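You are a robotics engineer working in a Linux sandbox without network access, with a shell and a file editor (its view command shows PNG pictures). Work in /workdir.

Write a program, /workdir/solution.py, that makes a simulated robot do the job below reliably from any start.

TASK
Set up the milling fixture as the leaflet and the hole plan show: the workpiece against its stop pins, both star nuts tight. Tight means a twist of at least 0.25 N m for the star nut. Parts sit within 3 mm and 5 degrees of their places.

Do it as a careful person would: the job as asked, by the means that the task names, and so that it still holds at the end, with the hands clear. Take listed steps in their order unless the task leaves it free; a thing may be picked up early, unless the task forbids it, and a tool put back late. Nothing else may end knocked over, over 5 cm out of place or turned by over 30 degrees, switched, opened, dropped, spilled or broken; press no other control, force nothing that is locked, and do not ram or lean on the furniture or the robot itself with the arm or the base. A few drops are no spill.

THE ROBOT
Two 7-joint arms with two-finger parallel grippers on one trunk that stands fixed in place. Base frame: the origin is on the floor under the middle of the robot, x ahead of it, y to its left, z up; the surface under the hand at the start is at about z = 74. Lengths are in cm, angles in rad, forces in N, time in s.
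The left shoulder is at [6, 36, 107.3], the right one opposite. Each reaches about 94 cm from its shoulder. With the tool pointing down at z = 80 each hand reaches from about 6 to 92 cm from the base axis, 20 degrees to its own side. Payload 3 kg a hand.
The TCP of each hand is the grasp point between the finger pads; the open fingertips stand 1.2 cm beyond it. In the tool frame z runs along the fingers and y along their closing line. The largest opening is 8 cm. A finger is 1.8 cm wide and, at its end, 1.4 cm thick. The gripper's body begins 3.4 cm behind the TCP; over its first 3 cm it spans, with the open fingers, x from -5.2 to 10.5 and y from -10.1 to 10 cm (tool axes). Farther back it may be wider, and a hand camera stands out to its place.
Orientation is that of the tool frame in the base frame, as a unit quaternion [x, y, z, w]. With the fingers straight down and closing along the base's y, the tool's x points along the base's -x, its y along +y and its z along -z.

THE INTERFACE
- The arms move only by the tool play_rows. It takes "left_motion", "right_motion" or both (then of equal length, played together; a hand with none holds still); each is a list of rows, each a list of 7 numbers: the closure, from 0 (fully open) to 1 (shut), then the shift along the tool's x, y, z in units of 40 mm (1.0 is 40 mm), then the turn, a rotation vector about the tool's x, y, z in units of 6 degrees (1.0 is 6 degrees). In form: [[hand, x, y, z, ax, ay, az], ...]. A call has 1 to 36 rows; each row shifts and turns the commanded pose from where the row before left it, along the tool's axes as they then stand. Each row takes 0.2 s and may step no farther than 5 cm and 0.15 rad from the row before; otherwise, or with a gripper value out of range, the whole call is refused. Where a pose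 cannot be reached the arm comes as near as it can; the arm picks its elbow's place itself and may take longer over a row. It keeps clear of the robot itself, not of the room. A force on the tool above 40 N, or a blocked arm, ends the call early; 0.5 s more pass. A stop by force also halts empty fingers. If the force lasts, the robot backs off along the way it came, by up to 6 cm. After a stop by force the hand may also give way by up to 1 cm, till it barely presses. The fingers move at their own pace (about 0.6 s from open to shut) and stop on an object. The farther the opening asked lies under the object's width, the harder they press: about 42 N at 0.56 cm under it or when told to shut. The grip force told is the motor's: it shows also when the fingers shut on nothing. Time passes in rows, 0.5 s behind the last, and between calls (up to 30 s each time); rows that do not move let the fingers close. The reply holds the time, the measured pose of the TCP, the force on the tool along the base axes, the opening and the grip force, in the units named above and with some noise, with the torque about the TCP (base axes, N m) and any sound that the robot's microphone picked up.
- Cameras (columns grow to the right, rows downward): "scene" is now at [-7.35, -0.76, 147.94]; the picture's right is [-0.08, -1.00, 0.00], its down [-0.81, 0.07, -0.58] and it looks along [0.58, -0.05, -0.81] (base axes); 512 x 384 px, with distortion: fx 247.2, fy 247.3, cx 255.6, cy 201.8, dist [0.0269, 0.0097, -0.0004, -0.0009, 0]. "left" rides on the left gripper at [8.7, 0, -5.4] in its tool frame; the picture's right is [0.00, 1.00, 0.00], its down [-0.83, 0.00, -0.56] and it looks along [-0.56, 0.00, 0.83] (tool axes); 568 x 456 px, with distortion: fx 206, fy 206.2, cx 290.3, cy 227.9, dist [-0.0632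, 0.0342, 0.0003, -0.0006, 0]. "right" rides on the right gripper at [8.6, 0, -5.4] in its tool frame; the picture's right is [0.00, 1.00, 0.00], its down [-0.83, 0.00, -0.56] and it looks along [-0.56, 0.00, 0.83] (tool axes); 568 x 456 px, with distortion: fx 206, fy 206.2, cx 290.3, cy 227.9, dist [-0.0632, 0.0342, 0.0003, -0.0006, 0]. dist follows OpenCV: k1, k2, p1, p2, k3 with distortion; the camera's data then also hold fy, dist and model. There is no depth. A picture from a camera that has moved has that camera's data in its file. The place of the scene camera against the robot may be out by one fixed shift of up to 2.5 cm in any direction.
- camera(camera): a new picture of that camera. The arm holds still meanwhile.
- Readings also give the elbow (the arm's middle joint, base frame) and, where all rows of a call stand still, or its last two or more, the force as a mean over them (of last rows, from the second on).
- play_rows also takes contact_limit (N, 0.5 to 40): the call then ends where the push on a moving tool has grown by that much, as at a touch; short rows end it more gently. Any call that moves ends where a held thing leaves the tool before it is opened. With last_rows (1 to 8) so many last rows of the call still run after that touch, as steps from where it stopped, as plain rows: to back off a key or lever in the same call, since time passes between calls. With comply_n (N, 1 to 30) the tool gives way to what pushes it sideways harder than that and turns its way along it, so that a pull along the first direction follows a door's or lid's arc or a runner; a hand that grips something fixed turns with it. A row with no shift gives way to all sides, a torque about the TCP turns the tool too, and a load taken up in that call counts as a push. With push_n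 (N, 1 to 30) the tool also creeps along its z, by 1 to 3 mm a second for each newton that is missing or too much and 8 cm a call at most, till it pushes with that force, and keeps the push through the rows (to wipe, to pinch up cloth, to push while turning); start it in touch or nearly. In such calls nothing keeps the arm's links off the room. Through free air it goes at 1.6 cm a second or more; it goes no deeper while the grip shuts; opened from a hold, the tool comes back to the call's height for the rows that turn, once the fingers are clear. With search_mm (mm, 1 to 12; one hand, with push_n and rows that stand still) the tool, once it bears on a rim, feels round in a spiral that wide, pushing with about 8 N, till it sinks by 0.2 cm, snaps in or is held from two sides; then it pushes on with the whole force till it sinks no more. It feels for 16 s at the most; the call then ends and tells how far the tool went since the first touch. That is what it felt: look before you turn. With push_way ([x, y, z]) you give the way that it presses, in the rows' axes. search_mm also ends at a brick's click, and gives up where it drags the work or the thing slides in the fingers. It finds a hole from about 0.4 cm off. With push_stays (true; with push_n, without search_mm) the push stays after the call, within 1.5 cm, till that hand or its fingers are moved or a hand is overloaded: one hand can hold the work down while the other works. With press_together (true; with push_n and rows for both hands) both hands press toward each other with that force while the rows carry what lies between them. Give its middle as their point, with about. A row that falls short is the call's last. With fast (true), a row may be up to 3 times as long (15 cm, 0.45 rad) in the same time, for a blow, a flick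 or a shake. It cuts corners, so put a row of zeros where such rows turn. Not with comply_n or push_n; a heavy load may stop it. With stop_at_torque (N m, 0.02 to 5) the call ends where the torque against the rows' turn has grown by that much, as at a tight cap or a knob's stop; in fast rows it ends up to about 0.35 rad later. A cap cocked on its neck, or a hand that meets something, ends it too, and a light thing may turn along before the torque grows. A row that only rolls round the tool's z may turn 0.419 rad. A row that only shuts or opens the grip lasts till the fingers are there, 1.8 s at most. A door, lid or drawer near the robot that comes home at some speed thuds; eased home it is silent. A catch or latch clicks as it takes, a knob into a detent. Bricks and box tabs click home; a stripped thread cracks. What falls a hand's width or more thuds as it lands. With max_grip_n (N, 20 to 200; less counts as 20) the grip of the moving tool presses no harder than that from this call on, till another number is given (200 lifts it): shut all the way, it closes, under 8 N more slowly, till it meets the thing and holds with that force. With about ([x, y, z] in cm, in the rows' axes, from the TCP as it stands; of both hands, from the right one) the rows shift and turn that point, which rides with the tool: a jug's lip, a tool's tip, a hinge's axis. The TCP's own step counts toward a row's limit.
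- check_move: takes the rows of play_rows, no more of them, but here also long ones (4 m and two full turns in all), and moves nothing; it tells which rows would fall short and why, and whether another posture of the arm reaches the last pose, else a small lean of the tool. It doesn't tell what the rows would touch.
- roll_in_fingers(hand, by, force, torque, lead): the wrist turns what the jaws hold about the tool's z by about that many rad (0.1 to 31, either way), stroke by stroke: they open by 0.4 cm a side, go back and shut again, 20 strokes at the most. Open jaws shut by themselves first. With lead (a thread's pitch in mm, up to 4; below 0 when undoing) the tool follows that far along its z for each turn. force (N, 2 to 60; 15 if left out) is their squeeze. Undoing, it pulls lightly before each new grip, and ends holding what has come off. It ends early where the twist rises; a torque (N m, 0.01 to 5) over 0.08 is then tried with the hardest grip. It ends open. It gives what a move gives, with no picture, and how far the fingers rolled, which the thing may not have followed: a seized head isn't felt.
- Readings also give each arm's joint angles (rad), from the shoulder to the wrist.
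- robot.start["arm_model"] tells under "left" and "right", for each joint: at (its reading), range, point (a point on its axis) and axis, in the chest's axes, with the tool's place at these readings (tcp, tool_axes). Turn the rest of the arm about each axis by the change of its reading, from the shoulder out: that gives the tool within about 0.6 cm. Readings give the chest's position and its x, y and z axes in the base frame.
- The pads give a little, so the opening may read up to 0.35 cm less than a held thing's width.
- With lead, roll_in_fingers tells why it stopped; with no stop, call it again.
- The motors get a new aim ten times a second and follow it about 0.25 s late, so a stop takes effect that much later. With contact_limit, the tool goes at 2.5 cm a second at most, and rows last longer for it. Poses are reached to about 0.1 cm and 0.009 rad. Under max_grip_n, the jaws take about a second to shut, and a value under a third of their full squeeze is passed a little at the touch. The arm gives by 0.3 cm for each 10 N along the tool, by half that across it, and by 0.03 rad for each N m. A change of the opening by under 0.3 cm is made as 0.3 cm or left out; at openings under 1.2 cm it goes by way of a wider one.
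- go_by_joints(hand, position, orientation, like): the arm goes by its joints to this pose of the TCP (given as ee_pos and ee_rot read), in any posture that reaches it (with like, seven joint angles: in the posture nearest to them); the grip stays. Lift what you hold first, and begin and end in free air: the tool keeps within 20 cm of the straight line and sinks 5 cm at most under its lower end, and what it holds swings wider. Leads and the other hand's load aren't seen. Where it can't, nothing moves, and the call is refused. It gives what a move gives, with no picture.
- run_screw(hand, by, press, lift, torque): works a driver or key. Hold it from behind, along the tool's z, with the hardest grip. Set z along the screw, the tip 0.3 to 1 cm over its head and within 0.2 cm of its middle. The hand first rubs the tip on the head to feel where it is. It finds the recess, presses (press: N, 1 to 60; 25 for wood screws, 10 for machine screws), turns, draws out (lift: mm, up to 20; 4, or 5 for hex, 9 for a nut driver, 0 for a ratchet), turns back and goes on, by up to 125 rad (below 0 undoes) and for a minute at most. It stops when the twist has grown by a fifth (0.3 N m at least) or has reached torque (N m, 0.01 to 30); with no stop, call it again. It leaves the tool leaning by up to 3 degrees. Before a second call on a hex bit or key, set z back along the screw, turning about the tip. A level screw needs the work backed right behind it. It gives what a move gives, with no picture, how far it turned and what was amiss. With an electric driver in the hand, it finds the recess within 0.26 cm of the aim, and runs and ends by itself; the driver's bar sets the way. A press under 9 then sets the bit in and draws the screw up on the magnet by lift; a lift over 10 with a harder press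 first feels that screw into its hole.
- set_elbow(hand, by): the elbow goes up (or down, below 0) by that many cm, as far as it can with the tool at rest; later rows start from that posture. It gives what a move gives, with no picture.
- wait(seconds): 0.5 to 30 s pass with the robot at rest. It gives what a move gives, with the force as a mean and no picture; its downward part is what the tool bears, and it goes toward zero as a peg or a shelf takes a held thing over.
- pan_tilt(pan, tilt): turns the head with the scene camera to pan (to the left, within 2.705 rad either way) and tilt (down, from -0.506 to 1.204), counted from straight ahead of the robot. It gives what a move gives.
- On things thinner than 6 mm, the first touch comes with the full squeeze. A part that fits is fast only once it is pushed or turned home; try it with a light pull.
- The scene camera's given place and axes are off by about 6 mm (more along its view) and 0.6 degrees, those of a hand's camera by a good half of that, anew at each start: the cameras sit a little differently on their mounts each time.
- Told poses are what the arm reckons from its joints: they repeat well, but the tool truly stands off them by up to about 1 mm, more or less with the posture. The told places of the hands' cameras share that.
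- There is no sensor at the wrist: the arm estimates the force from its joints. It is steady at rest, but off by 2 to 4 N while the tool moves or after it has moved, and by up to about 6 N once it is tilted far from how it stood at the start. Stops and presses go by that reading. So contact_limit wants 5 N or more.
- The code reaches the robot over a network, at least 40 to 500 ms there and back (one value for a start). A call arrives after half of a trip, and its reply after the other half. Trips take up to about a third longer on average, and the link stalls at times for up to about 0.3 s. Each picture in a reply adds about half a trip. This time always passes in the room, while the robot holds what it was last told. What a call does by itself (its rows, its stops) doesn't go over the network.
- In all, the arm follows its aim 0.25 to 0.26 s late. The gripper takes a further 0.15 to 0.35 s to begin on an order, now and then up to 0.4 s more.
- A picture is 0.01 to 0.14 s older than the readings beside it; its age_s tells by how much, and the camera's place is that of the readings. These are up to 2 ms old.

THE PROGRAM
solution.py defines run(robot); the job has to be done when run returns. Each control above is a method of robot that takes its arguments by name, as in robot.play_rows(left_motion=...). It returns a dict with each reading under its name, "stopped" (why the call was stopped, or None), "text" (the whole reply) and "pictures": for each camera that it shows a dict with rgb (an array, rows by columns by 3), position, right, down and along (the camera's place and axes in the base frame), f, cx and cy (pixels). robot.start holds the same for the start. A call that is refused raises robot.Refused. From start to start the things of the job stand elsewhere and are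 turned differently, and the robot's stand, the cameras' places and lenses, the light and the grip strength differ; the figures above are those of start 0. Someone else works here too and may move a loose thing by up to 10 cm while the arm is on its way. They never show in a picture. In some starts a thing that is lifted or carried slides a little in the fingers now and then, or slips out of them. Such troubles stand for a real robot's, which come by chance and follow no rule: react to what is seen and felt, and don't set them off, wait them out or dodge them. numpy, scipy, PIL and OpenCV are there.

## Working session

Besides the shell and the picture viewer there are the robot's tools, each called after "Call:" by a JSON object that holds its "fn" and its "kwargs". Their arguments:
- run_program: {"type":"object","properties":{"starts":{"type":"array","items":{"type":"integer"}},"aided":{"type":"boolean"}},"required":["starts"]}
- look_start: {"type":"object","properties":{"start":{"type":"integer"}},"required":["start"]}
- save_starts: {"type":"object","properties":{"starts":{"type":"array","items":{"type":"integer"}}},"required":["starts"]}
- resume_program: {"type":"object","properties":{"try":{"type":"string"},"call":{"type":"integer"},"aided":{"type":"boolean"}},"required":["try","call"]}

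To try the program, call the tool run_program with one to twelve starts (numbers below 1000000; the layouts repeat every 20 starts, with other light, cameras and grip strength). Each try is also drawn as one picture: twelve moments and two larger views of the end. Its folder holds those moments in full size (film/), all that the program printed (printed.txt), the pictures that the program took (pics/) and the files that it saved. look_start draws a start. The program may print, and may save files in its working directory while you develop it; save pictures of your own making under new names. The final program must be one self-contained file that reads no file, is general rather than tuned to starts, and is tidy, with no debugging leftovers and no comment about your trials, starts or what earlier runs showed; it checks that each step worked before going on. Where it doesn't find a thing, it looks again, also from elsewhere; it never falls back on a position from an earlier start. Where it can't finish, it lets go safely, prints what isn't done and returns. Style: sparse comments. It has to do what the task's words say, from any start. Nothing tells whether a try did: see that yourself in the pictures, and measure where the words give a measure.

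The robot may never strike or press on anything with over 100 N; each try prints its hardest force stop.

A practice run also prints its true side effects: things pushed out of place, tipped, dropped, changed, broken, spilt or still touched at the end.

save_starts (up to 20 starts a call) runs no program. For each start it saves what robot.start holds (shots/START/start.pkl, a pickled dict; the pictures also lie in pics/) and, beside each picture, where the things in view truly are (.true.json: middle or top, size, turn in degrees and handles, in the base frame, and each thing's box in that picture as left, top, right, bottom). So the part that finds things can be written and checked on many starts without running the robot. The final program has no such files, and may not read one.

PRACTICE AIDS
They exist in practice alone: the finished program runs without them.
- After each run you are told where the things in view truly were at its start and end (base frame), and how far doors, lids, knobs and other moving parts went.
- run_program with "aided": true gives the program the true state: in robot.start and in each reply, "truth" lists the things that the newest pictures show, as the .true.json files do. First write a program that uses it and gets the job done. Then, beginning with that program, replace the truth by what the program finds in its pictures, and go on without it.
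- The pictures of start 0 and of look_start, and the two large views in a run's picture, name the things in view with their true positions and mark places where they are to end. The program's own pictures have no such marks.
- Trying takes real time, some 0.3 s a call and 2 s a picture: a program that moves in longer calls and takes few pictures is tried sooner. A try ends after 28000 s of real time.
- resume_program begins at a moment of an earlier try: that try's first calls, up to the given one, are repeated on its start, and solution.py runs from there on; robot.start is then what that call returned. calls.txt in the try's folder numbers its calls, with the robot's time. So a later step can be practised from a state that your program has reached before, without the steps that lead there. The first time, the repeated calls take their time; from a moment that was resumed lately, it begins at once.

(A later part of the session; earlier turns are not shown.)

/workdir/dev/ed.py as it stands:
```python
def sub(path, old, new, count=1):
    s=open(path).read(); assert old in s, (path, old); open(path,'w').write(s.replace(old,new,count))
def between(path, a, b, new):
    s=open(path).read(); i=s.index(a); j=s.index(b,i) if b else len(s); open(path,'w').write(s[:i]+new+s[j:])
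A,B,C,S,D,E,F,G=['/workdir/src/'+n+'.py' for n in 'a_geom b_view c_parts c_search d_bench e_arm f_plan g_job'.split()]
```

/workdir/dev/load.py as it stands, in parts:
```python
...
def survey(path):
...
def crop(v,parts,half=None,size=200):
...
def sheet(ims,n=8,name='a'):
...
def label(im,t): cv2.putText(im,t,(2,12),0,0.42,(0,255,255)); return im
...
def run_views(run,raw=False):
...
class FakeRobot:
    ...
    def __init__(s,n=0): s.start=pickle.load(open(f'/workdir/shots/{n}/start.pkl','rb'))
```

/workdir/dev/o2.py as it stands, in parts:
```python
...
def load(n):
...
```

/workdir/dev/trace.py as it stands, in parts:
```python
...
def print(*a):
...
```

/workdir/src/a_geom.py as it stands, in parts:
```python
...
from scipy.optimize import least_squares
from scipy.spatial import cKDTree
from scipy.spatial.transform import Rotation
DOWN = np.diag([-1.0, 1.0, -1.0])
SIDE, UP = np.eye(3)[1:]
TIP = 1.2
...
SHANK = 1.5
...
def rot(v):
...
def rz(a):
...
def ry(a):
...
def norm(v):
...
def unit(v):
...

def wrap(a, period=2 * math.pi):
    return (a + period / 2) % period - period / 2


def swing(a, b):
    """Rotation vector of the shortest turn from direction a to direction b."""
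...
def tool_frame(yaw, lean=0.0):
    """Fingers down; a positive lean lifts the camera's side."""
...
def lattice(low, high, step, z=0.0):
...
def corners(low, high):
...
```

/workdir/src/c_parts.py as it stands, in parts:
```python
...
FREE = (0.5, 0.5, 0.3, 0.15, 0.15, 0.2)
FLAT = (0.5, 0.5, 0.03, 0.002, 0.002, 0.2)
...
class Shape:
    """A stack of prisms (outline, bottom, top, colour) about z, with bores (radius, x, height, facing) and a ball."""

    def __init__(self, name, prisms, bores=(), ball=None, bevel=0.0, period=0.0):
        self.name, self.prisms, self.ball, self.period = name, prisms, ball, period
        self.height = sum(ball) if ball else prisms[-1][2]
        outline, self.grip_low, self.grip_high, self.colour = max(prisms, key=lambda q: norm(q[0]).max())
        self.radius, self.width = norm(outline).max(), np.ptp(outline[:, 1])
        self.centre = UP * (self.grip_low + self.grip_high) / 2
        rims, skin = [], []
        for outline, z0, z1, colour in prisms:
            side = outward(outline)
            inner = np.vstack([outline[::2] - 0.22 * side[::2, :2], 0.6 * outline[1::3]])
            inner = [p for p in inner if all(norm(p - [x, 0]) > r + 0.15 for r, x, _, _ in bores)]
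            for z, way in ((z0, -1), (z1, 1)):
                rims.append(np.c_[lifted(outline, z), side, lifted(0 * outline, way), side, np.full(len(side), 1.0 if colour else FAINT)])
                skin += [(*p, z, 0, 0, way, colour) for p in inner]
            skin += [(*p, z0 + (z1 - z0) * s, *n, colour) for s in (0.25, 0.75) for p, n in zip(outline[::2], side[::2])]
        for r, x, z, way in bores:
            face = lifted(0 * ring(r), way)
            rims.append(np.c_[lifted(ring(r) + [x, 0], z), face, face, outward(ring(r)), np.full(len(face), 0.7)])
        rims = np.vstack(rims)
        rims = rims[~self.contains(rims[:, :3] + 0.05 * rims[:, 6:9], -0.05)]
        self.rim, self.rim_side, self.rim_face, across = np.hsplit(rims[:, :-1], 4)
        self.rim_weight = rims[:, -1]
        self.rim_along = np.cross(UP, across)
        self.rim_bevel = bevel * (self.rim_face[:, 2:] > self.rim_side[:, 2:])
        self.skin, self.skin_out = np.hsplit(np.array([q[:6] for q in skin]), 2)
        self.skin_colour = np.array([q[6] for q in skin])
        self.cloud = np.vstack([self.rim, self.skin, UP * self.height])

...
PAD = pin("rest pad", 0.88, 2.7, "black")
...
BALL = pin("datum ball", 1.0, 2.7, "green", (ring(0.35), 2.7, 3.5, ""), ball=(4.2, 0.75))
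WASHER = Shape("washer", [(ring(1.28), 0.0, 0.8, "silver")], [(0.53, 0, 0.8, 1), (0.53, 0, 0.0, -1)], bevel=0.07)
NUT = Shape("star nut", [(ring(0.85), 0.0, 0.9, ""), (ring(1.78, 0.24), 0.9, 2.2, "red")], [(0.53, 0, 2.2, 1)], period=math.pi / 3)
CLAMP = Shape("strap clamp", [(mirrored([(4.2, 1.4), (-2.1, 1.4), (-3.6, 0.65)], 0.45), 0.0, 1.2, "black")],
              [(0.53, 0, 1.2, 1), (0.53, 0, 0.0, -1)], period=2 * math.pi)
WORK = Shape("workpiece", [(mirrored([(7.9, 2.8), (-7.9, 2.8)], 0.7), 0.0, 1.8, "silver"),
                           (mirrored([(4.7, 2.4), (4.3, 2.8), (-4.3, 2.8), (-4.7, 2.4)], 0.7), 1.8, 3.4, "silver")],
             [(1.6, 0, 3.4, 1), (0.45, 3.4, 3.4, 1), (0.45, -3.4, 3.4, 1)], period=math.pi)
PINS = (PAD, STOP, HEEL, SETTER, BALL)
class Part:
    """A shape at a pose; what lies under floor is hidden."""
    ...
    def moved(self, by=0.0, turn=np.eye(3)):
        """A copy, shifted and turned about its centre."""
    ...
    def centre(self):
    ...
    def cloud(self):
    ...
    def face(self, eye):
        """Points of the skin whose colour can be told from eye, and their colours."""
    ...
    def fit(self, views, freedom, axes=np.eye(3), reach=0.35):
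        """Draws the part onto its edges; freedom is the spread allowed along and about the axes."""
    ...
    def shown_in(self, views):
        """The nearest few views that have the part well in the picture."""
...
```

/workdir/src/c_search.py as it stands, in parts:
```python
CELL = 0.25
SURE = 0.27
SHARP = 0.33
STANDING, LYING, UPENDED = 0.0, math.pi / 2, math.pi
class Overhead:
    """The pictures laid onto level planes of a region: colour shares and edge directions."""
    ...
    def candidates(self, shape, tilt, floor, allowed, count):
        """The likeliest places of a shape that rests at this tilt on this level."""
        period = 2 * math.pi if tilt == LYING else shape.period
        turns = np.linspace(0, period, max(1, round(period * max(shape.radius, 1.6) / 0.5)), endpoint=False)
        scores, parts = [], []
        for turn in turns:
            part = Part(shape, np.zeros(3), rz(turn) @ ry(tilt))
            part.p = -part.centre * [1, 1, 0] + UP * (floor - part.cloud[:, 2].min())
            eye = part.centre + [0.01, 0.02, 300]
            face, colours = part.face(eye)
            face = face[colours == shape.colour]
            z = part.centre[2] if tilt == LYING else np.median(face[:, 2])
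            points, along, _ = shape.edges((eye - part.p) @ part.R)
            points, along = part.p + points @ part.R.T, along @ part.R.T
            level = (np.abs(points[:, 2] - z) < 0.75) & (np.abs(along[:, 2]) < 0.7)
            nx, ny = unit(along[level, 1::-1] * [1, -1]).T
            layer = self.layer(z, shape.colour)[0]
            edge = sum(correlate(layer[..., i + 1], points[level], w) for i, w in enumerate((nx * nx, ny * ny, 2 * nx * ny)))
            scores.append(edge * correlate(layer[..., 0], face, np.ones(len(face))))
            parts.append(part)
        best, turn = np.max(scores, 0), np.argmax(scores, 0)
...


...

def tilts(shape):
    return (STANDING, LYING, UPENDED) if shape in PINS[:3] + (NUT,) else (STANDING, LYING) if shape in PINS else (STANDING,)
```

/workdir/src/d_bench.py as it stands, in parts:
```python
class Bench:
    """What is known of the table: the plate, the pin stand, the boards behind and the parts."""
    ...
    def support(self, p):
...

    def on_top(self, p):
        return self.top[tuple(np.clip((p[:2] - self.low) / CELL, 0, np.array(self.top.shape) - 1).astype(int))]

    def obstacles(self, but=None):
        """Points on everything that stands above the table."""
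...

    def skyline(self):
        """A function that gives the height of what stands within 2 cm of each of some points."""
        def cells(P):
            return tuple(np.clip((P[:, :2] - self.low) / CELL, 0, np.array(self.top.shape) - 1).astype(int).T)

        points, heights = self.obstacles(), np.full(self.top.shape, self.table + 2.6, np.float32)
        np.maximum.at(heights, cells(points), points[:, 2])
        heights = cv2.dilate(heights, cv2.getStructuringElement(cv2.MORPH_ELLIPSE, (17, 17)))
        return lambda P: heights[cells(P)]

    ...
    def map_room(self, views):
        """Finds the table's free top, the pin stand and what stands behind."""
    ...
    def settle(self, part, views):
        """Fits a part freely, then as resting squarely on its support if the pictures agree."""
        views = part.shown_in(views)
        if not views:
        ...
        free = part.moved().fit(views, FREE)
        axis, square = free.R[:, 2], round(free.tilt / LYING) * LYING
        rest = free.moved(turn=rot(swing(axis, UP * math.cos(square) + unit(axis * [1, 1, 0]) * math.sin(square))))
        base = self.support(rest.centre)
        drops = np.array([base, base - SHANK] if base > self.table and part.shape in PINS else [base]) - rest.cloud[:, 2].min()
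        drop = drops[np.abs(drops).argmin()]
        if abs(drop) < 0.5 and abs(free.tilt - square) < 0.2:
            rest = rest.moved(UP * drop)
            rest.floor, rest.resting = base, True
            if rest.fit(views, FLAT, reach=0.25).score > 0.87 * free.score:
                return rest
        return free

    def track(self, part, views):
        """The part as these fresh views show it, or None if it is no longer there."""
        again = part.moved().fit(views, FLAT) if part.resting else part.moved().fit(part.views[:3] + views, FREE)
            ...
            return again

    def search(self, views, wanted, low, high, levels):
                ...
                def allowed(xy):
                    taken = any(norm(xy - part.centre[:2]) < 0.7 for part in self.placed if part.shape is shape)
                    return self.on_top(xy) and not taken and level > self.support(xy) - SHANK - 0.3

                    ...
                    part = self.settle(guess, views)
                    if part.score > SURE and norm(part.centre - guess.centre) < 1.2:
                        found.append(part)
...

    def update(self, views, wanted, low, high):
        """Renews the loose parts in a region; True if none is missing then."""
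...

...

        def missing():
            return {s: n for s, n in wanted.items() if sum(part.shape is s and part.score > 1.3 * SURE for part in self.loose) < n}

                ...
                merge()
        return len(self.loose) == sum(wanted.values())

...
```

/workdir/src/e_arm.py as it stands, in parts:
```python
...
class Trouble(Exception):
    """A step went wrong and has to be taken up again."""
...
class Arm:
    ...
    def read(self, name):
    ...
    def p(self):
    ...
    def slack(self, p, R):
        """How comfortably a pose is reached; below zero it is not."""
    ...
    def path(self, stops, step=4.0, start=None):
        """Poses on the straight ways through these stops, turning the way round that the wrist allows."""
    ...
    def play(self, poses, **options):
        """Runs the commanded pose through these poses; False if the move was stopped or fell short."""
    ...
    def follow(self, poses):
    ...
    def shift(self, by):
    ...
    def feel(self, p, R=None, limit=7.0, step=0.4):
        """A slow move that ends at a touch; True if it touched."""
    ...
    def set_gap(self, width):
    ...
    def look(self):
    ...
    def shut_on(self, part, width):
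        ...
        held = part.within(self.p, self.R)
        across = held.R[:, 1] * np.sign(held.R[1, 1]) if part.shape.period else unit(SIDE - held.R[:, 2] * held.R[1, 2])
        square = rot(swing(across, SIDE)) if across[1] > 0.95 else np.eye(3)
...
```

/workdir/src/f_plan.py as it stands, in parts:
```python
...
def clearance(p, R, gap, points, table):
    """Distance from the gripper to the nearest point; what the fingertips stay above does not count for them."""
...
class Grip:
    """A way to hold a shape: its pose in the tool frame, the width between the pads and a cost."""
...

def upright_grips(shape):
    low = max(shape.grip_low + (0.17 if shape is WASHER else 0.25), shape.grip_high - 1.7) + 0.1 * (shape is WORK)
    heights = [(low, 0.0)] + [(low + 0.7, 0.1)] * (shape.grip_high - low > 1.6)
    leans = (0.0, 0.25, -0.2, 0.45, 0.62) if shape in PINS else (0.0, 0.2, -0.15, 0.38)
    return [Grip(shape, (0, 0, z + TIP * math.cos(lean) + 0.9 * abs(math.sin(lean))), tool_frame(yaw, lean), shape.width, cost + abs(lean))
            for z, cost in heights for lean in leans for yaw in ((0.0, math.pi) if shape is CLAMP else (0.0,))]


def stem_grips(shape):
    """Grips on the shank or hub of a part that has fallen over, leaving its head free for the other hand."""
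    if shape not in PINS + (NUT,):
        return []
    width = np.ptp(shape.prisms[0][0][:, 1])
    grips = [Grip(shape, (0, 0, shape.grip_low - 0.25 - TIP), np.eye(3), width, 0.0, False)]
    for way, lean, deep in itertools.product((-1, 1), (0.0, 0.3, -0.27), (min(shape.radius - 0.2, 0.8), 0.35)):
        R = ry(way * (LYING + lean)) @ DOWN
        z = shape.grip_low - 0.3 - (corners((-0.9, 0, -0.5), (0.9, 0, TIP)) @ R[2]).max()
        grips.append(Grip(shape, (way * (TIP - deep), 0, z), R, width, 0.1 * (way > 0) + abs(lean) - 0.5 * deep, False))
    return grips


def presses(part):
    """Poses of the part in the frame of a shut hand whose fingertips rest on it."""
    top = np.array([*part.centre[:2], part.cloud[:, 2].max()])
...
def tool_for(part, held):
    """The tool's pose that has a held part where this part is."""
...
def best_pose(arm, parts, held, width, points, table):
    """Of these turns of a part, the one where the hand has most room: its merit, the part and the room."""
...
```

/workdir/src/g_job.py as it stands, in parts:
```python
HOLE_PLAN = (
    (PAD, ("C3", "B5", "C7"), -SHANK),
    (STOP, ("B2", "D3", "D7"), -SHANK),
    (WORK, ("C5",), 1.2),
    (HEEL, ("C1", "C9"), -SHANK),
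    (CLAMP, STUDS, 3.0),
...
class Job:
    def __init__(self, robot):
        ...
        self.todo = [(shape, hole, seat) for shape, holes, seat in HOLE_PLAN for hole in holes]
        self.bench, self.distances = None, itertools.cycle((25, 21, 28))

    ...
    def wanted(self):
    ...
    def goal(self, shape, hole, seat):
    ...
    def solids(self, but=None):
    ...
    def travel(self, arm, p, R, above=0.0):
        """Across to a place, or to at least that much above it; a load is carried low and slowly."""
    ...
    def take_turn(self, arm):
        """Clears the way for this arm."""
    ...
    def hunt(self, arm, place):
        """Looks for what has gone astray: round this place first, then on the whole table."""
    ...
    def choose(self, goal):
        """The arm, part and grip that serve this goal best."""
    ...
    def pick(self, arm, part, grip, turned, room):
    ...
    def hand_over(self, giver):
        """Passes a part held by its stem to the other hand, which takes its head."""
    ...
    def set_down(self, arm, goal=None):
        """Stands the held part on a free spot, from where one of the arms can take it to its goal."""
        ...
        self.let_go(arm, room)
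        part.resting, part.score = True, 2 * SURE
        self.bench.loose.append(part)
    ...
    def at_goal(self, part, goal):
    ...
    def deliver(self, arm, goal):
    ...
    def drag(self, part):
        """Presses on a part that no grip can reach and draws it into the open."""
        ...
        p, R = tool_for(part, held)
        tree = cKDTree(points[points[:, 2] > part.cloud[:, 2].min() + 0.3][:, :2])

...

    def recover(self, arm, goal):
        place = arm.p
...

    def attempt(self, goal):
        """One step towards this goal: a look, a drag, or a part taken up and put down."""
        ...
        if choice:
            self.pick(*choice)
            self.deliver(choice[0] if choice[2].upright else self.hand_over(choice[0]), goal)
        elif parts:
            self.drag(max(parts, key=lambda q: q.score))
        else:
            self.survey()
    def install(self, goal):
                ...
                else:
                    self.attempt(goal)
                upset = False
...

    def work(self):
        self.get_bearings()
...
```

View /workdir/v/a.png

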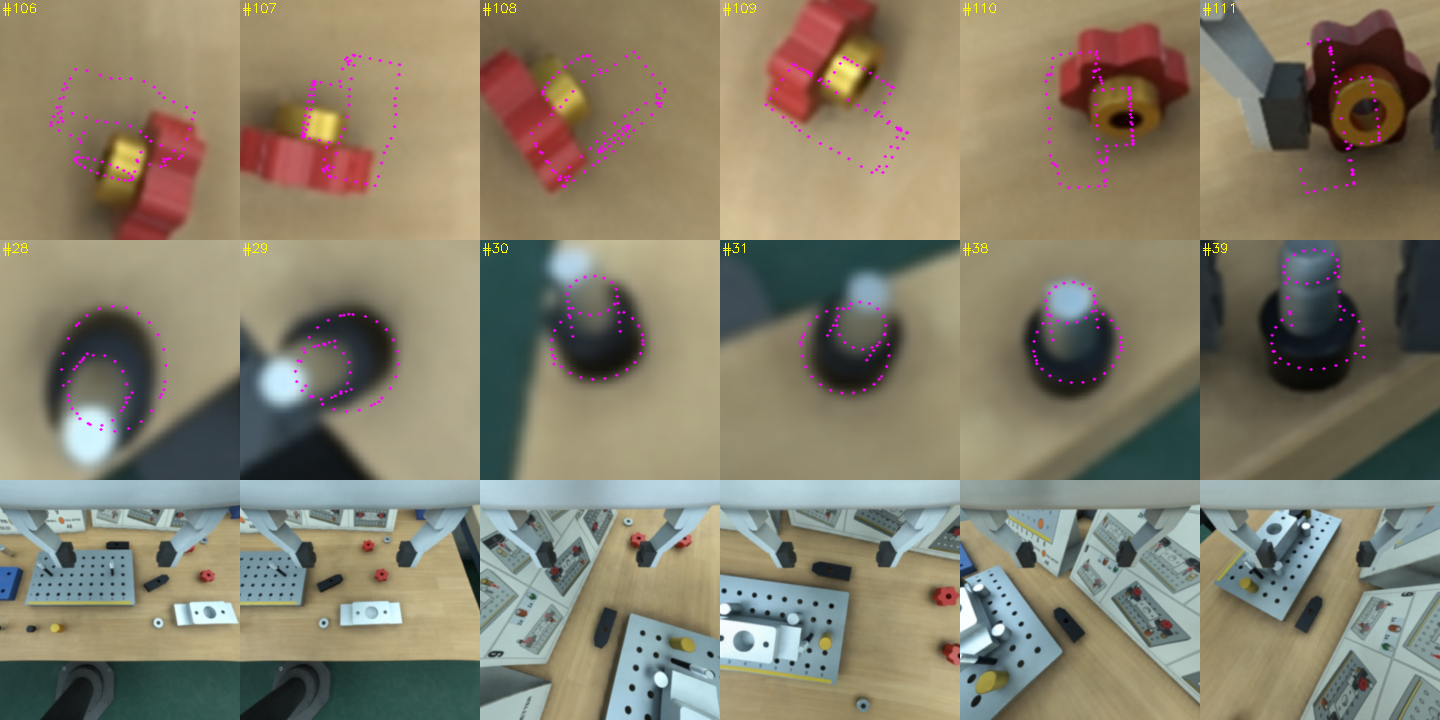

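```bash
cd /workdir && cat > dev/t22.py <<'EOF'
exec(open('/workdir/dev/load.py').read())
print(np.array(FakeRobot(2).start['arm_model']['right']['range']).T, np.array(FakeRobot(2).start['arm_model']['left']['range']).T)
V,S=run_views('016_start51')
b=Bench(S['middle'],S['yaw']); b.map_room(V[1:19]); views=V[28:32]
o=Overhead(views,np.array([20,-10.]),np.array([45,15.]))
for lev,tilt in ((b.table,0),(b.table,LYING),(b.table,UPENDED),(b.table+.6,0)):
    for c in o.candidates(PAD,tilt,lev,lambda xy:True,2):
        f=c.moved().fit(c.shown_in(views),FREE); q=b.settle(c,views); print(round(tilt,1),b.on_top(c.centre),c.centre,f.centre,round(f.tilt,2),round(f.score,2),q.centre,round(q.sharp,2),round(q.score,2))
g=Part(PAD,[28.86,3.47,76.66],ry(math.pi),b.table); q=b.settle(g,views); print(q.centre,q.sharp,q.score,q.resting)
EOF
python3 dev/t22.py; grep '  lower <' runs/016_start42/log.txt | sed 's/s0.00 e0.00//' | cut -c1-140 | head -12; grep -h -B1 -e '> untwist' runs/016*/log.txt | grep -v -e '^--' -e untwist | cut -c1-150;  grep -h 'park' runs/016*/log.txt | cut -c1-100 | head -20; W=170 ./why 016_start50 'pad slipped' 0 12
```

```text
[[-2.86 -1.73 -2.86  0.1  -2.86 -0.58 -3.65]
 [ 2.86  1.73  2.86  3.04  2.86  3.12  2.08]] [[-2.86 -1.73 -2.86  0.1  -2.86 -0.58 -3.65]
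 [ 2.86  1.73  2.86  3.04  2.86  3.12  2.08]]
0 True [29.5   3.   76.07] [28.91  3.45 74.9 ] 0.02 0.44 [28.91  3.45 74.9 ] 0.72 0.44
0 True [27.5  -1.25 76.07] [27.33 -1.35 75.93] 0.07 0.17 [27.31 -1.31 76.07] 0.21 0.15
1.6 True [29.25  3.25 74.85] [29.08  3.35 74.8 ] 1.67 0.3 [29.06  3.38 74.84] 0.56 0.29
1.6 False [26.75 -0.25 74.85] [26.92 -0.09 74.69] 1.58 0.15 [27.   -0.13 74.85] 0.26 0.15
3.1 True [29.25  3.25 74.57] [28.89  3.47 74.17] 2.98 0.49 [28.9   3.47 74.56] 0.72 0.57
3.1 False [27.25  1.25 74.57] [27.11  1.38 74.37] 3.09 0.13 [27.11  1.38 74.37] 0.21 0.13
0 True [29.5   3.   76.67] [29.22  3.2  76.03] 0.11 0.22 [29.15  3.22 76.06] 0.48 0.22
0 True [27.75 -1.25 76.67] [27.5  -1.38 76.37] 0.05 0.15 [27.41 -1.38 76.07] 0.22 0.16
[28.9   3.47 74.56] 0.7095916934155921 0.5621096532965348 True
 110.9   lower <rest pad [55.56 5.98 74.67] t0 h-60 > R(y-60 l14) q (0.17 0.71 0.41 1.88 -0.51 0.89 -0.14)
 135.3   lower <rest pad [52.67 -0.07 74.68] t0 h-45 > R(y-45 l0) q (0.24 0.66 0.39 2.03 -0.47 0.54 0.19)
 162.4   lower <rest pad [55.58 -5.93 74.72] t0 h60 > R(y60 l14) q (0.43 0.75 0.26 1.82 0.14 0.57 1.54)
 193.1   lower <stop pin [52.65 9.03 74.66] t0 h-0 > R(y-0 l11) q (0.46 0.49 0.01 2.31 -0.55 0.18 1.00)
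 217.9   lower <stop pin [58.64 6.06 74.71] t0 h-15 > R(y-15 l0) q (0.31 0.63 0.20 1.98 -0.23 0.55 0.41)
 302.9   lower <stop pin [58.55 -6.03 74.83] t0 h-180 > R(y-180 l0) q (0.93 0.69 -0.41 1.97 0.48 0.58 -2.94)
 335.0   lower <workpiece [54.40 -0.32 77.41] t0 h90 > R(y90 l0) q (1.21 0.72 -0.57 1.97 0.64 0.63 -1.35)
 389.6   lower <heel post [55.47 11.86 74.64] t1 h-90 > R(y-90 l1) q (-0.09 0.56 0.50 2.18 -0.58 0.51 -0.71)
 418.7   lower <heel post [55.55 -12.04 74.72] t0 h-90 > R(y-90 l0) q (0.33 0.90 0.52 1.58 -0.56 0.82 -0.49)
 452.1   lower <strap clamp [47.46 -22.00 73.96] t0 h90 > R(y90 l0) q (1.98 -1.40 -1.90 2.42 -1.70 1.22 -0.31)
 487.8   lower <strap clamp [55.53 9.06 79.17] t0 h90 > R(y90 l0) q (0.41 0.77 0.36 1.70 -0.38 0.74 -0.61)
 519.8   lower <strap clamp [55.45 -9.11 79.21] t0 h-90 > R(y90 l0) q (0.13 0.53 0.35 2.15 -0.34 0.52 -0.83)
 455.4 > pick right <strap clamp [47.57 -22.00 73.98] t0 h90 s0.54 e0.00r> grip([0.00 0.00 1.45] c0.00 True) <strap clamp [47.57 -22.00 73.98] t0 h90 
 496.0 > pick right <washer [60.44 -33.85 74.09] t0 h1 s0.70 e0.71r> grip([0.00 0.00 1.37] c0.00 True) <washer [60.44 -33.85 74.09] t0 h30 s0.00 e0.00
!! Stopped: the strap clamp could not be put in. Not done: strap clamp C8, washer C2, washer C8, star nut C2, star nut C8, tool setter A8, datum ball 
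 196.6   shut_on R(y-51 l44) 1.68 <rest pad [0.03 -0.00 2.93] t180 h-180 s0.00 e0.00> <rest pad [-0.01 0.05 2.91] t180 h-180 s0.00 e0.67>
 204.2 > pick right <rest pad [28.86 3.47 76.66] t180 h180 s0.70 e0.81r> grip([0.00 0.00 -0.05] c0.00 False) <rest pad [28.86 3.47 76.66] t180 h-118 s
 253.1   shut_on R(y-104 l90) 1.70 <rest pad [-0.06 0.00 2.90] t180 h180 s0.00 e0.00> <rest pad [-0.04 0.00 2.93] t180 h180 s0.00 e0.65>
 411.5 > pick right <strap clamp [44.15 -23.42 74.03] t0 h166 s0.74 e0.80r> grip([0.00 0.00 1.45] c0.00 True) <strap clamp [44.15 -23.42 74.03] t0 h16
 967.9   at_goal True <datum ball [56.39 17.01 74.75] t0 h-91 s0.57 e0.66> [-0.04 0.00 -0.01]
 358.1   park right (0.20 -0.82 -1.08 2.69 -0.82 1.09 -0.24)
 394.6   park right (0.20 -0.82 -1.08 2.69 -0.82 1.09 -0.24)
1020.0   park left (-1.55 -0.55 0.72 2.73 0.46 0.89 -1.21)
 407.7   park left (-0.17 -0.56 -0.72 2.74 -0.46 0.90 -0.51)
 437.8   park left (-0.17 -0.56 -0.72 2.74 -0.46 0.89 -0.51)
 448.8   park left (-0.17 -0.56 -0.72 2.74 -0.46 0.89 -0.51)
 464.0   park left (-0.17 -0.56 -0.72 2.74 -0.46 0.89 -0.51)
 523.5   park left (-0.17 -0.56 -0.72 2.74 -0.46 0.89 -0.51)
 554.8   park left (-0.18 -0.56 -0.72 2.74 -0.46 0.89 -0.51)
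 751.6   park left (-0.18 -0.55 -0.72 2.74 -0.46 0.89 -0.51)
1015.7   park right (0.21 -0.83 -1.08 2.69 -0.82 1.11 -0.24)
1042.3   park right (0.21 -0.83 -1.08 2.69 -0.82 1.10 -0.24)
 953.0   park right (0.07 -0.70 -0.96 2.72 -0.69 1.00 -0.34)
 985.0   park right (0.07 -0.70 -0.96 2.72 -0.69 1.00 -0.34)
1019.5   park right (0.07 -0.70 -0.96 2.72 -0.69 1.00 -0.34)
 219.1   park right (-0.12 -0.57 -0.78 2.73 -0.50 0.89 -0.48)
 243.3   park right (-0.12 -0.56 -0.77 2.73 -0.50 0.89 -0.48)
 368.3   park left (0.17 -0.81 -1.05 2.70 -0.79 1.07 -0.26)
 393.8   park left (0.17 -0.80 -1.05 2.70 -0.79 1.07 -0.26)
 430.9   park left (0.17 -0.80 -1.05 2.70 -0.79 1.07 -0.26)
!! the rest pad slipped out; trying again
 103.6 > hunt left [33.84 3.01 82.81]
 115.0 update (#22 #23 #24 #25) True 
 115.0 > pick left <rest pad [28.81 14.79 74.01] t0 h3 s0.70 e0.80r> grip([-0.78 0.00 3.04] c0.25 True) <rest pad [28.81 14.79 74.01] t0 h-150 s0.00 e0.00> 3.00
 122.1 track (#26) <rest pad [28.77 14.73 74.01] t0 h3 s0.74 e0.81r>
 127.6 track (#26 #27) <rest pad [28.74 14.70 74.02] t0 h1 s0.72 e0.78r>
 128.9 shut_on R(y-150 l15) 1.65 <rest pad [-0.84 0.00 3.00] t165 h180 s0.00 e0.00> <rest pad [-0.89 0.04 3.00] t165 h180 s0.00 e0.63>
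 128.9 > lower left <rest pad [45.62 -9.01 74.70] t0 h-120 s0.00 e0.00> 1.50 True
 133.0 slide #29 [-0.01 0.03 0.04] -0.89 0.79
 136.6 slide #30 [-0.02 0.03 0.03] -0.54 0.76
 141.9 left {contact_limit:7.00} (45.57 -9.01 77.85) (-1.00 -0.50 2.40) w 1.65 TOUCH r10
 141.9 lower <rest pad [45.58 -9.09 74.70] t0 h-120 s0.00 e0.00> R(y-120 l14) q (0.62 0.68 0.28 1.90 -0.62 0.76 -0.76)
 145.5 at_goal True <rest pad [45.65 -9.05 74.70] t0 h-90 s0.78 e0.81> [0.03 -0.04 -0.00]
```

```bash
cd /workdir && python3 - <<'EOF'
exec(open('dev/ed.py').read())
# resting poses
between(S,"def tilts(shape):",None,'''def tilts(shape):
    """The tilts at which a shape can rest."""
    if shape is WORK:
        return (STANDING,)
    return (STANDING, LYING) + (UPENDED,) * (shape not in (BALL, CLAMP, WASHER)) + (LYING / 2,) * (shape is NUT)
''')
sub(S,"period = 2 * math.pi if tilt == LYING else shape.period","period = shape.period if tilt in (STANDING, UPENDED) else 2 * math.pi")
sub(S,"rz(turn) @ ry(tilt))","rz(turn) @ ry(tilt) @ rz(shape.flat))")
sub(S,"z = part.centre[2] if tilt == LYING else np.median(face[:, 2])","z = np.median(face[:, 2]) if tilt in (STANDING, UPENDED) else part.centre[2]")
sub(S,"SURE = 0.27\n","FAIR, SURE = 0.27, 0.42\n")
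sub(C,'''    def __init__(self, name, prisms, bores=(), ball=None, bevel=0.0, period=0.0):
        self.name, self.prisms, self.ball, self.period = name, prisms, ball, period''','''    def __init__(self, name, prisms, bores=(), ball=None, bevel=0.0, period=0.0, flat=0.0):
        self.name, self.prisms, self.ball, self.period, self.flat = name, prisms, ball, period, flat''')
sub(C,'''    """A stack of prisms (outline, bottom, top, colour) about z, with bores (radius, x, height, facing) and a ball."""''','''    """A stack of prisms (outline, bottom, top, colour) about z, with bores (radius, x, height, facing) and a ball.

    It looks the same after a turn by period (0 for round shapes); flat is the bearing of the side that it can lie on.
    """''')
sub(C,'''[(0.53, 0, 2.2, 1)], period=math.pi / 3)''','''[(0.53, 0, 2.2, 1), (0.45, 0, 0.0, -1)],
            period=math.pi / 3, flat=math.pi / 6)''')
sub(C,"period=2 * math.pi)\nWORK","period=2 * math.pi, flat=math.pi / 2)\nWORK")
between(D,"        axis, square = free.R[:, 2]","    def track",'''        axis, square = free.R[:, 2], round(free.tilt / LYING) * LYING
        level = swing(axis, UP * math.cos(square) + unit(axis * [1, 1, 0]) * math.sin(square))
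        rest = free.moved(turn=rot(level * (norm(level) < 0.2)))
        base = self.support(rest.centre)
        drops = np.array([base, base - SHANK] if base > self.table and part.shape in PINS else [base]) - rest.cloud[:, 2].min()
        drop = drops[np.abs(drops).argmin()]
        if -0.5 < drop < 1.0:
            rest = rest.moved(UP * drop)
            rest.floor, rest.resting = base, True
            if rest.fit(views, FLAT, reach=0.25).score > 0.87 * free.score:
                return rest
        return free

''')
sub(D,'"""Fits a part freely, then as resting squarely on its support if the pictures agree."""','"""Fits a part freely, then as resting on its support if the pictures agree."""')
sub(D,"part.score > SURE and","part.score > FAIR and")
sub(D,"part.score > 1.3 * SURE","part.score > SURE")
sub(D,"return len(self.loose) == sum(wanted.values())","return not missing()")
sub(G,"True, 2 * SURE","True, 1.0")
open(D,'a').write('''
    def way_out(self, part, passable):
        """Shifts that lead a part along its support into the open; passable tells where the hand can follow."""
        shifts = np.array(sorted(lattice((-21, -21), (22, 22), 1.5).reshape(-1, 3), key=norm))
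        points, places = self.obstacles(part), part.centre + shifts
        points = points[points[:, 2] > part.cloud[:, 2].min() + 0.3]
        gaps = cKDTree(points[:, :2]).query((part.cloud + shifts[:, None])[..., :2])[0].min(1)
        inland = ndimage.distance_transform_edt(self.top)[self.cells(places)] * CELL
        keep = [k for k in np.flatnonzero((gaps >= min(gaps[0], 0.4)) & (inland >= min(inland[0], 3))) if k == 0 or passable(shifts[k])]
        tree = cKDTree(shifts[keep])
        far, before = csgraph.dijkstra(tree.sparse_distance_matrix(tree, 2.2), indices=0, return_predecessors=True)
        worth = np.minimum(gaps[keep], 3.0) + 0.4 * np.minimum(inland[keep], 12.0) - 0.08 * far - 5 * (far < 2.5)
        k, way = worth.argmax(), []
        while k > 0:
            k, way = before[k], [shifts[keep[k]]] + way
        return way
''')
sub(A,"from scipy.spatial import cKDTree","from scipy.sparse import csgraph\nfrom scipy.spatial import cKDTree")
between(D,"    def on_top(self, p):","    def obstacles",'''    def cells(self, P):
        return tuple(np.clip((P[..., :2] - self.low) / CELL, 0, np.array(self.top.shape) - 1).astype(int).T)

''')
between(D,"        def cells(P):","        points, heights =","")
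sub(D,"heights, cells(points)","heights, self.cells(points)")
sub(D,"heights[cells(P)]","heights[self.cells(P)]")
sub(D,"self.on_top(xy)","self.top[self.cells(xy)]")
between(G,"        tree = cKDTree(points[points[:, 2] > part.cloud","    def recover",'''        way = bench.way_out(part, lambda s: min(clearance(p + s, R, 0.0, points, bench.table), arm.slack(p + s, R)) > 0.1)
        self.take_turn(arm)
        arm.set_gap(0.0)
        self.travel(arm, p, R, above=2.0)
        if arm.feel(p - 0.8 * UP, R, step=0.25):
            poses = [(arm.aim_p, arm.aim_R)] * 4 + arm.path([(arm.aim_p + s, R) for s in way], 0.75)
            arm.play(poses, push_n=7.0, push_way=(-arm.R[2]).tolist())
        arm.shift(UP * 4)
        self.hunt(arm, arm.p)

''')
# grips
between(F,"def upright_grips(shape):","def presses",'''def upright_grips(shape):
    low = max(shape.grip_low + (0.17 if shape is WASHER else 0.25), shape.grip_high - 1.7) + 0.1 * (shape is WORK)
    heights = [(low, 0.0)] + [(low + 0.7, 0.1)] * (shape.grip_high - low > 1.6)
    leans = (0.0, 0.25, -0.2, 0.45, 0.62) if shape in PINS else (0.0, 0.2, -0.15, 0.38)
    sides = [(0.0, shape.width, 0.0)] + [(math.pi, shape.width, 0.0)] * (shape is CLAMP) + [(shape.flat, 2 * shape.radius, 0.5)] * (shape is NUT)
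    return [Grip(shape, (0, 0, z + TIP * math.cos(lean) + 0.9 * abs(math.sin(lean))), tool_frame(yaw, lean), width, cost + more + abs(lean))
            for yaw, width, more in sides for z, cost in heights for lean in leans]


def stem_grips(shape):
    """Grips on the shank or hub of a part that has fallen over, leaving its head free for the other hand."""
    if shape not in PINS + (NUT,):
        return []
    width, side = np.ptp(shape.prisms[0][0][:, 1]), rz(shape.flat)
    grips = [Grip(shape, (0, 0, shape.grip_low - 0.25 - TIP), np.eye(3), width, 0.0, False)]
    for way, lean, deep in itertools.product((-1, 1), (0.0, 0.3, -0.27), (min(shape.radius - 0.2, 0.8), 0.35)):
        R = ry(way * (LYING + lean)) @ DOWN
        z = shape.grip_low - 0.3 - (corners((-0.9, 0, -0.5), (0.9, 0, TIP)) @ R[2]).max()
        grips.append(Grip(shape, side @ (way * (TIP - deep), 0, z), side @ R, width, 0.1 * (way > 0) + abs(lean) - 0.5 * deep, False))
    return grips


''')
sub(E,"if part.shape.period else unit(SIDE","if part.shape in (CLAMP, WORK) else unit(SIDE")
between(G,"    def attempt(self, goal):","    def work(self):",'''    def attempt(self, goal, stuck):
        """One step towards this goal: a part taken up and put down, a drag, or a look."""
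        choice, parts = self.choose(goal), [q for q in self.bench.loose if q.shape is goal.shape]
        if choice and not stuck:
            arm, part, grip = choice[:3]
            self.pick(*choice)
            arm = arm if grip.upright else self.hand_over(arm)
            if part.shape is NUT and part.tilt > 0.05:
                self.set_down(arm, goal)
            else:
                self.deliver(arm, goal)
        elif parts:
            self.drag(choice[1] if choice else max(parts, key=lambda q: q.score))
        else:
            self.survey()

    def install(self, goal):
        upset = False
        for _ in range(20):
            done = [part for part in self.bench.loose if part.shape is goal.shape and self.at_goal(part, goal)]
            if done:
                self.bench.loose.remove(done[0])
                self.bench.placed.append(done[0])
                return
            try:
                if upset:
                    self.recover(max(self.arms, key=lambda a: (a.held is not None, not a.parked)), goal)
                else:
                    self.attempt(goal, self.misses >= 3)
                upset = False
            except Trouble as trouble:
                print(f"{trouble}; trying again")
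                upset = True
        raise Trouble(f"the {goal.shape.name} could not be put in")

''')
sub(G,"def attempt(self, goal, stuck):","def attempt(self, goal):")
sub(G,"if choice and not stuck:","if choice and self.misses < 3:")
sub(G,"self.attempt(goal, self.misses >= 3)","self.attempt(goal)")
sub(G,'''            self.pick(*choice)
''','''            self.misses += 1
            self.pick(*choice)
            self.misses = 0
''')
sub(G,'''        elif parts:
''','''        elif parts:
            self.misses = 0
''')
sub(G,"self.bench, self.distances = None, itertools.cycle((25, 21, 28))","self.bench, self.distances, self.misses = None, itertools.cycle((25, 21, 28)), 0")
EOF
cat > dev/t23.py <<'EOF'
exec(open('/workdir/dev/load.py').read())
def bench(run,n=19):
    V,S=run_views(run); b=Bench(S['middle'],S['yaw']); b.map_room(V[1:n]); return V,b
def show(q): return f'{q.shape.name} {q.centre} axis{q.R[:,2]} s{q.score:.2f} e{q.sharp:.2f} {q.resting}'
V,b=bench('016_start46'); views=V[106:110]
print(b.update(views,{NUT:1},np.array([50,-55.]),np.array([84,-21.])),[show(q) for q in b.loose])
q=b.loose[0]; print(show(b.track(q,V[110:111])),show(b.track(q,V[110:112])))
ims=[label(crop(V[i],[q],size=200),f'#{i}') for i in range(106,112)]
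J=Job(FakeRobot(6)); J.bench=b; c=J.choose(J.goal(NUT,'C8',5.0)); print(c[0].side,c[2].held.p,c[2].upright,tool_for(c[3],c[2].held),c[4])
V,b=bench('016_start51'); views=V[28:32]
print(b.update(views,{PAD:1},np.array([18,-20.]),np.array([52,14.])),[show(q) for q in b.loose])
ims+=[label(crop(V[i],b.loose,size=200),f'#{i}') for i in (28,29,30,31,38,39)]
V,b=bench('016_start47'); t=time.time()
print(b.update(V[1:19],{s:len(h) for s,h,_ in HOLE_PLAN},b.low,b.high),time.time()-t); print('\n'.join(show(q) for q in b.loose))
J=Job(FakeRobot(7)); J.bench=b; part=min(b.loose,key=lambda q:norm(q.p[:2]-[67.8,-25.2])); points=J.solids(part)
merit,arm,held=max([(best_pose(a,[part],h,-0.7,points,b.table)[0],a,h) for a in J.arms for h in presses(part)],key=lambda q:q[0]); p,R=tool_for(part,held); t=time.time()
way=b.way_out(part,lambda s:min(clearance(p+s,R,0.0,points,b.table),arm.slack(p+s,R))>0.1); print(merit,p,R[:,2],np.array(way)[:,:2].T,time.time()-t)
b.loose=[part.moved(way[-1])]+[q for q in b.loose if q is not part and q.shape is not CLAMP]; c=J.choose(J.goal(CLAMP,'C8',3.0)); print(c and c[4])
sheet(ims,6)
EOF
python3 dev/t23.py
```

```text
True ['star nut [ 61.23 -39.58  75.83] axis[-0.97  0.23 -0.  ] s0.77 e0.78 True']
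star nut [ 61.25 -39.58  75.83] axis[-0.97  0.23 -0.  ] s0.26 e0.80 True star nut [ 61.25 -39.58  75.85] axis[-0.97  0.23 -0.  ] s0.14 e0.72 True
right [-0.3  0.   0.4] False (array([ 63.03, -40.  ,  76.23]), array([[ 0.97, -0.23,  0.  ],
       [-0.23, -0.97,  0.  ],
       [ 0.  , -0.  , -1.  ]])) 2.768197312050475
True ['rest pad [50.46 -8.95 76.77] axis[-0. -0.  1.] s0.84 e0.86 True']
True 24.896109104156494
workpiece [ 44.2  -48.77  74.91] axis[-0.  0.  1.] s0.67 e0.68 True
strap clamp [ 54.01 -37.61  74.61] axis[0. 0. 1.] s0.74 e0.81 True
strap clamp [ 67.77 -25.24  74.59] axis[ 0. -0.  1.] s0.72 e0.81 True
star nut [ 55.59 -52.48  75.56] axis[ 0. -0.  1.] s0.70 e0.84 True
washer [ 41.96 -36.29  74.41] axis[-0.  0.  1.] s0.76 e0.77 True
washer [ 70.2  -55.9   74.42] axis[-0.  0.  1.] s0.73 e0.73 True
rest pad [40.23 -3.37 76.12] axis[-0. -0.  1.] s0.69 e0.78 True
rest pad [45.23 23.51 76.12] axis[-0.  0.  1.] s0.65 e0.73 True
star nut [ 66.48 -49.    75.59] axis[0. 0. 1.] s0.55 e0.77 True
stop pin [39.47 25.17 76.7 ] axis[-0. -0.  1.] s0.61 e0.62 True
heel post [66.49 23.88 77.04] axis[-0. -0.  1.] s0.60 e0.72 True
heel post [ 40.39 -10.8   77.03] axis[-0. -0.  1.] s0.60 e0.71 True
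tool setter [40.34 36.42 77.15] axis[ 0. -0.  1.] s0.57 e0.74 True
rest pad [40.32  5.85 76.12] axis[-0.  0.  1.] s0.61 e0.77 True
stop pin [64.32 10.26 76.73] axis[-0. -0.  1.] s0.57 e0.58 True
stop pin [45.07 13.37 76.7 ] axis[0. 0. 1.] s0.50 e0.50 True
datum ball [47.26 35.12 76.13] axis[-0. -0.  1.] s0.49 e0.65 True
1.0276805726071316 [ 68.57 -25.24  76.64] [-0.39 -0.   -0.92] [[  0.    0.    0.    0.    0.   -1.5  -3.   -4.5]
 [ -1.5  -3.   -4.5  -6.   -7.5  -9.  -10.5 -12. ]] 0.3200836181640625
2.0201949897690383
```

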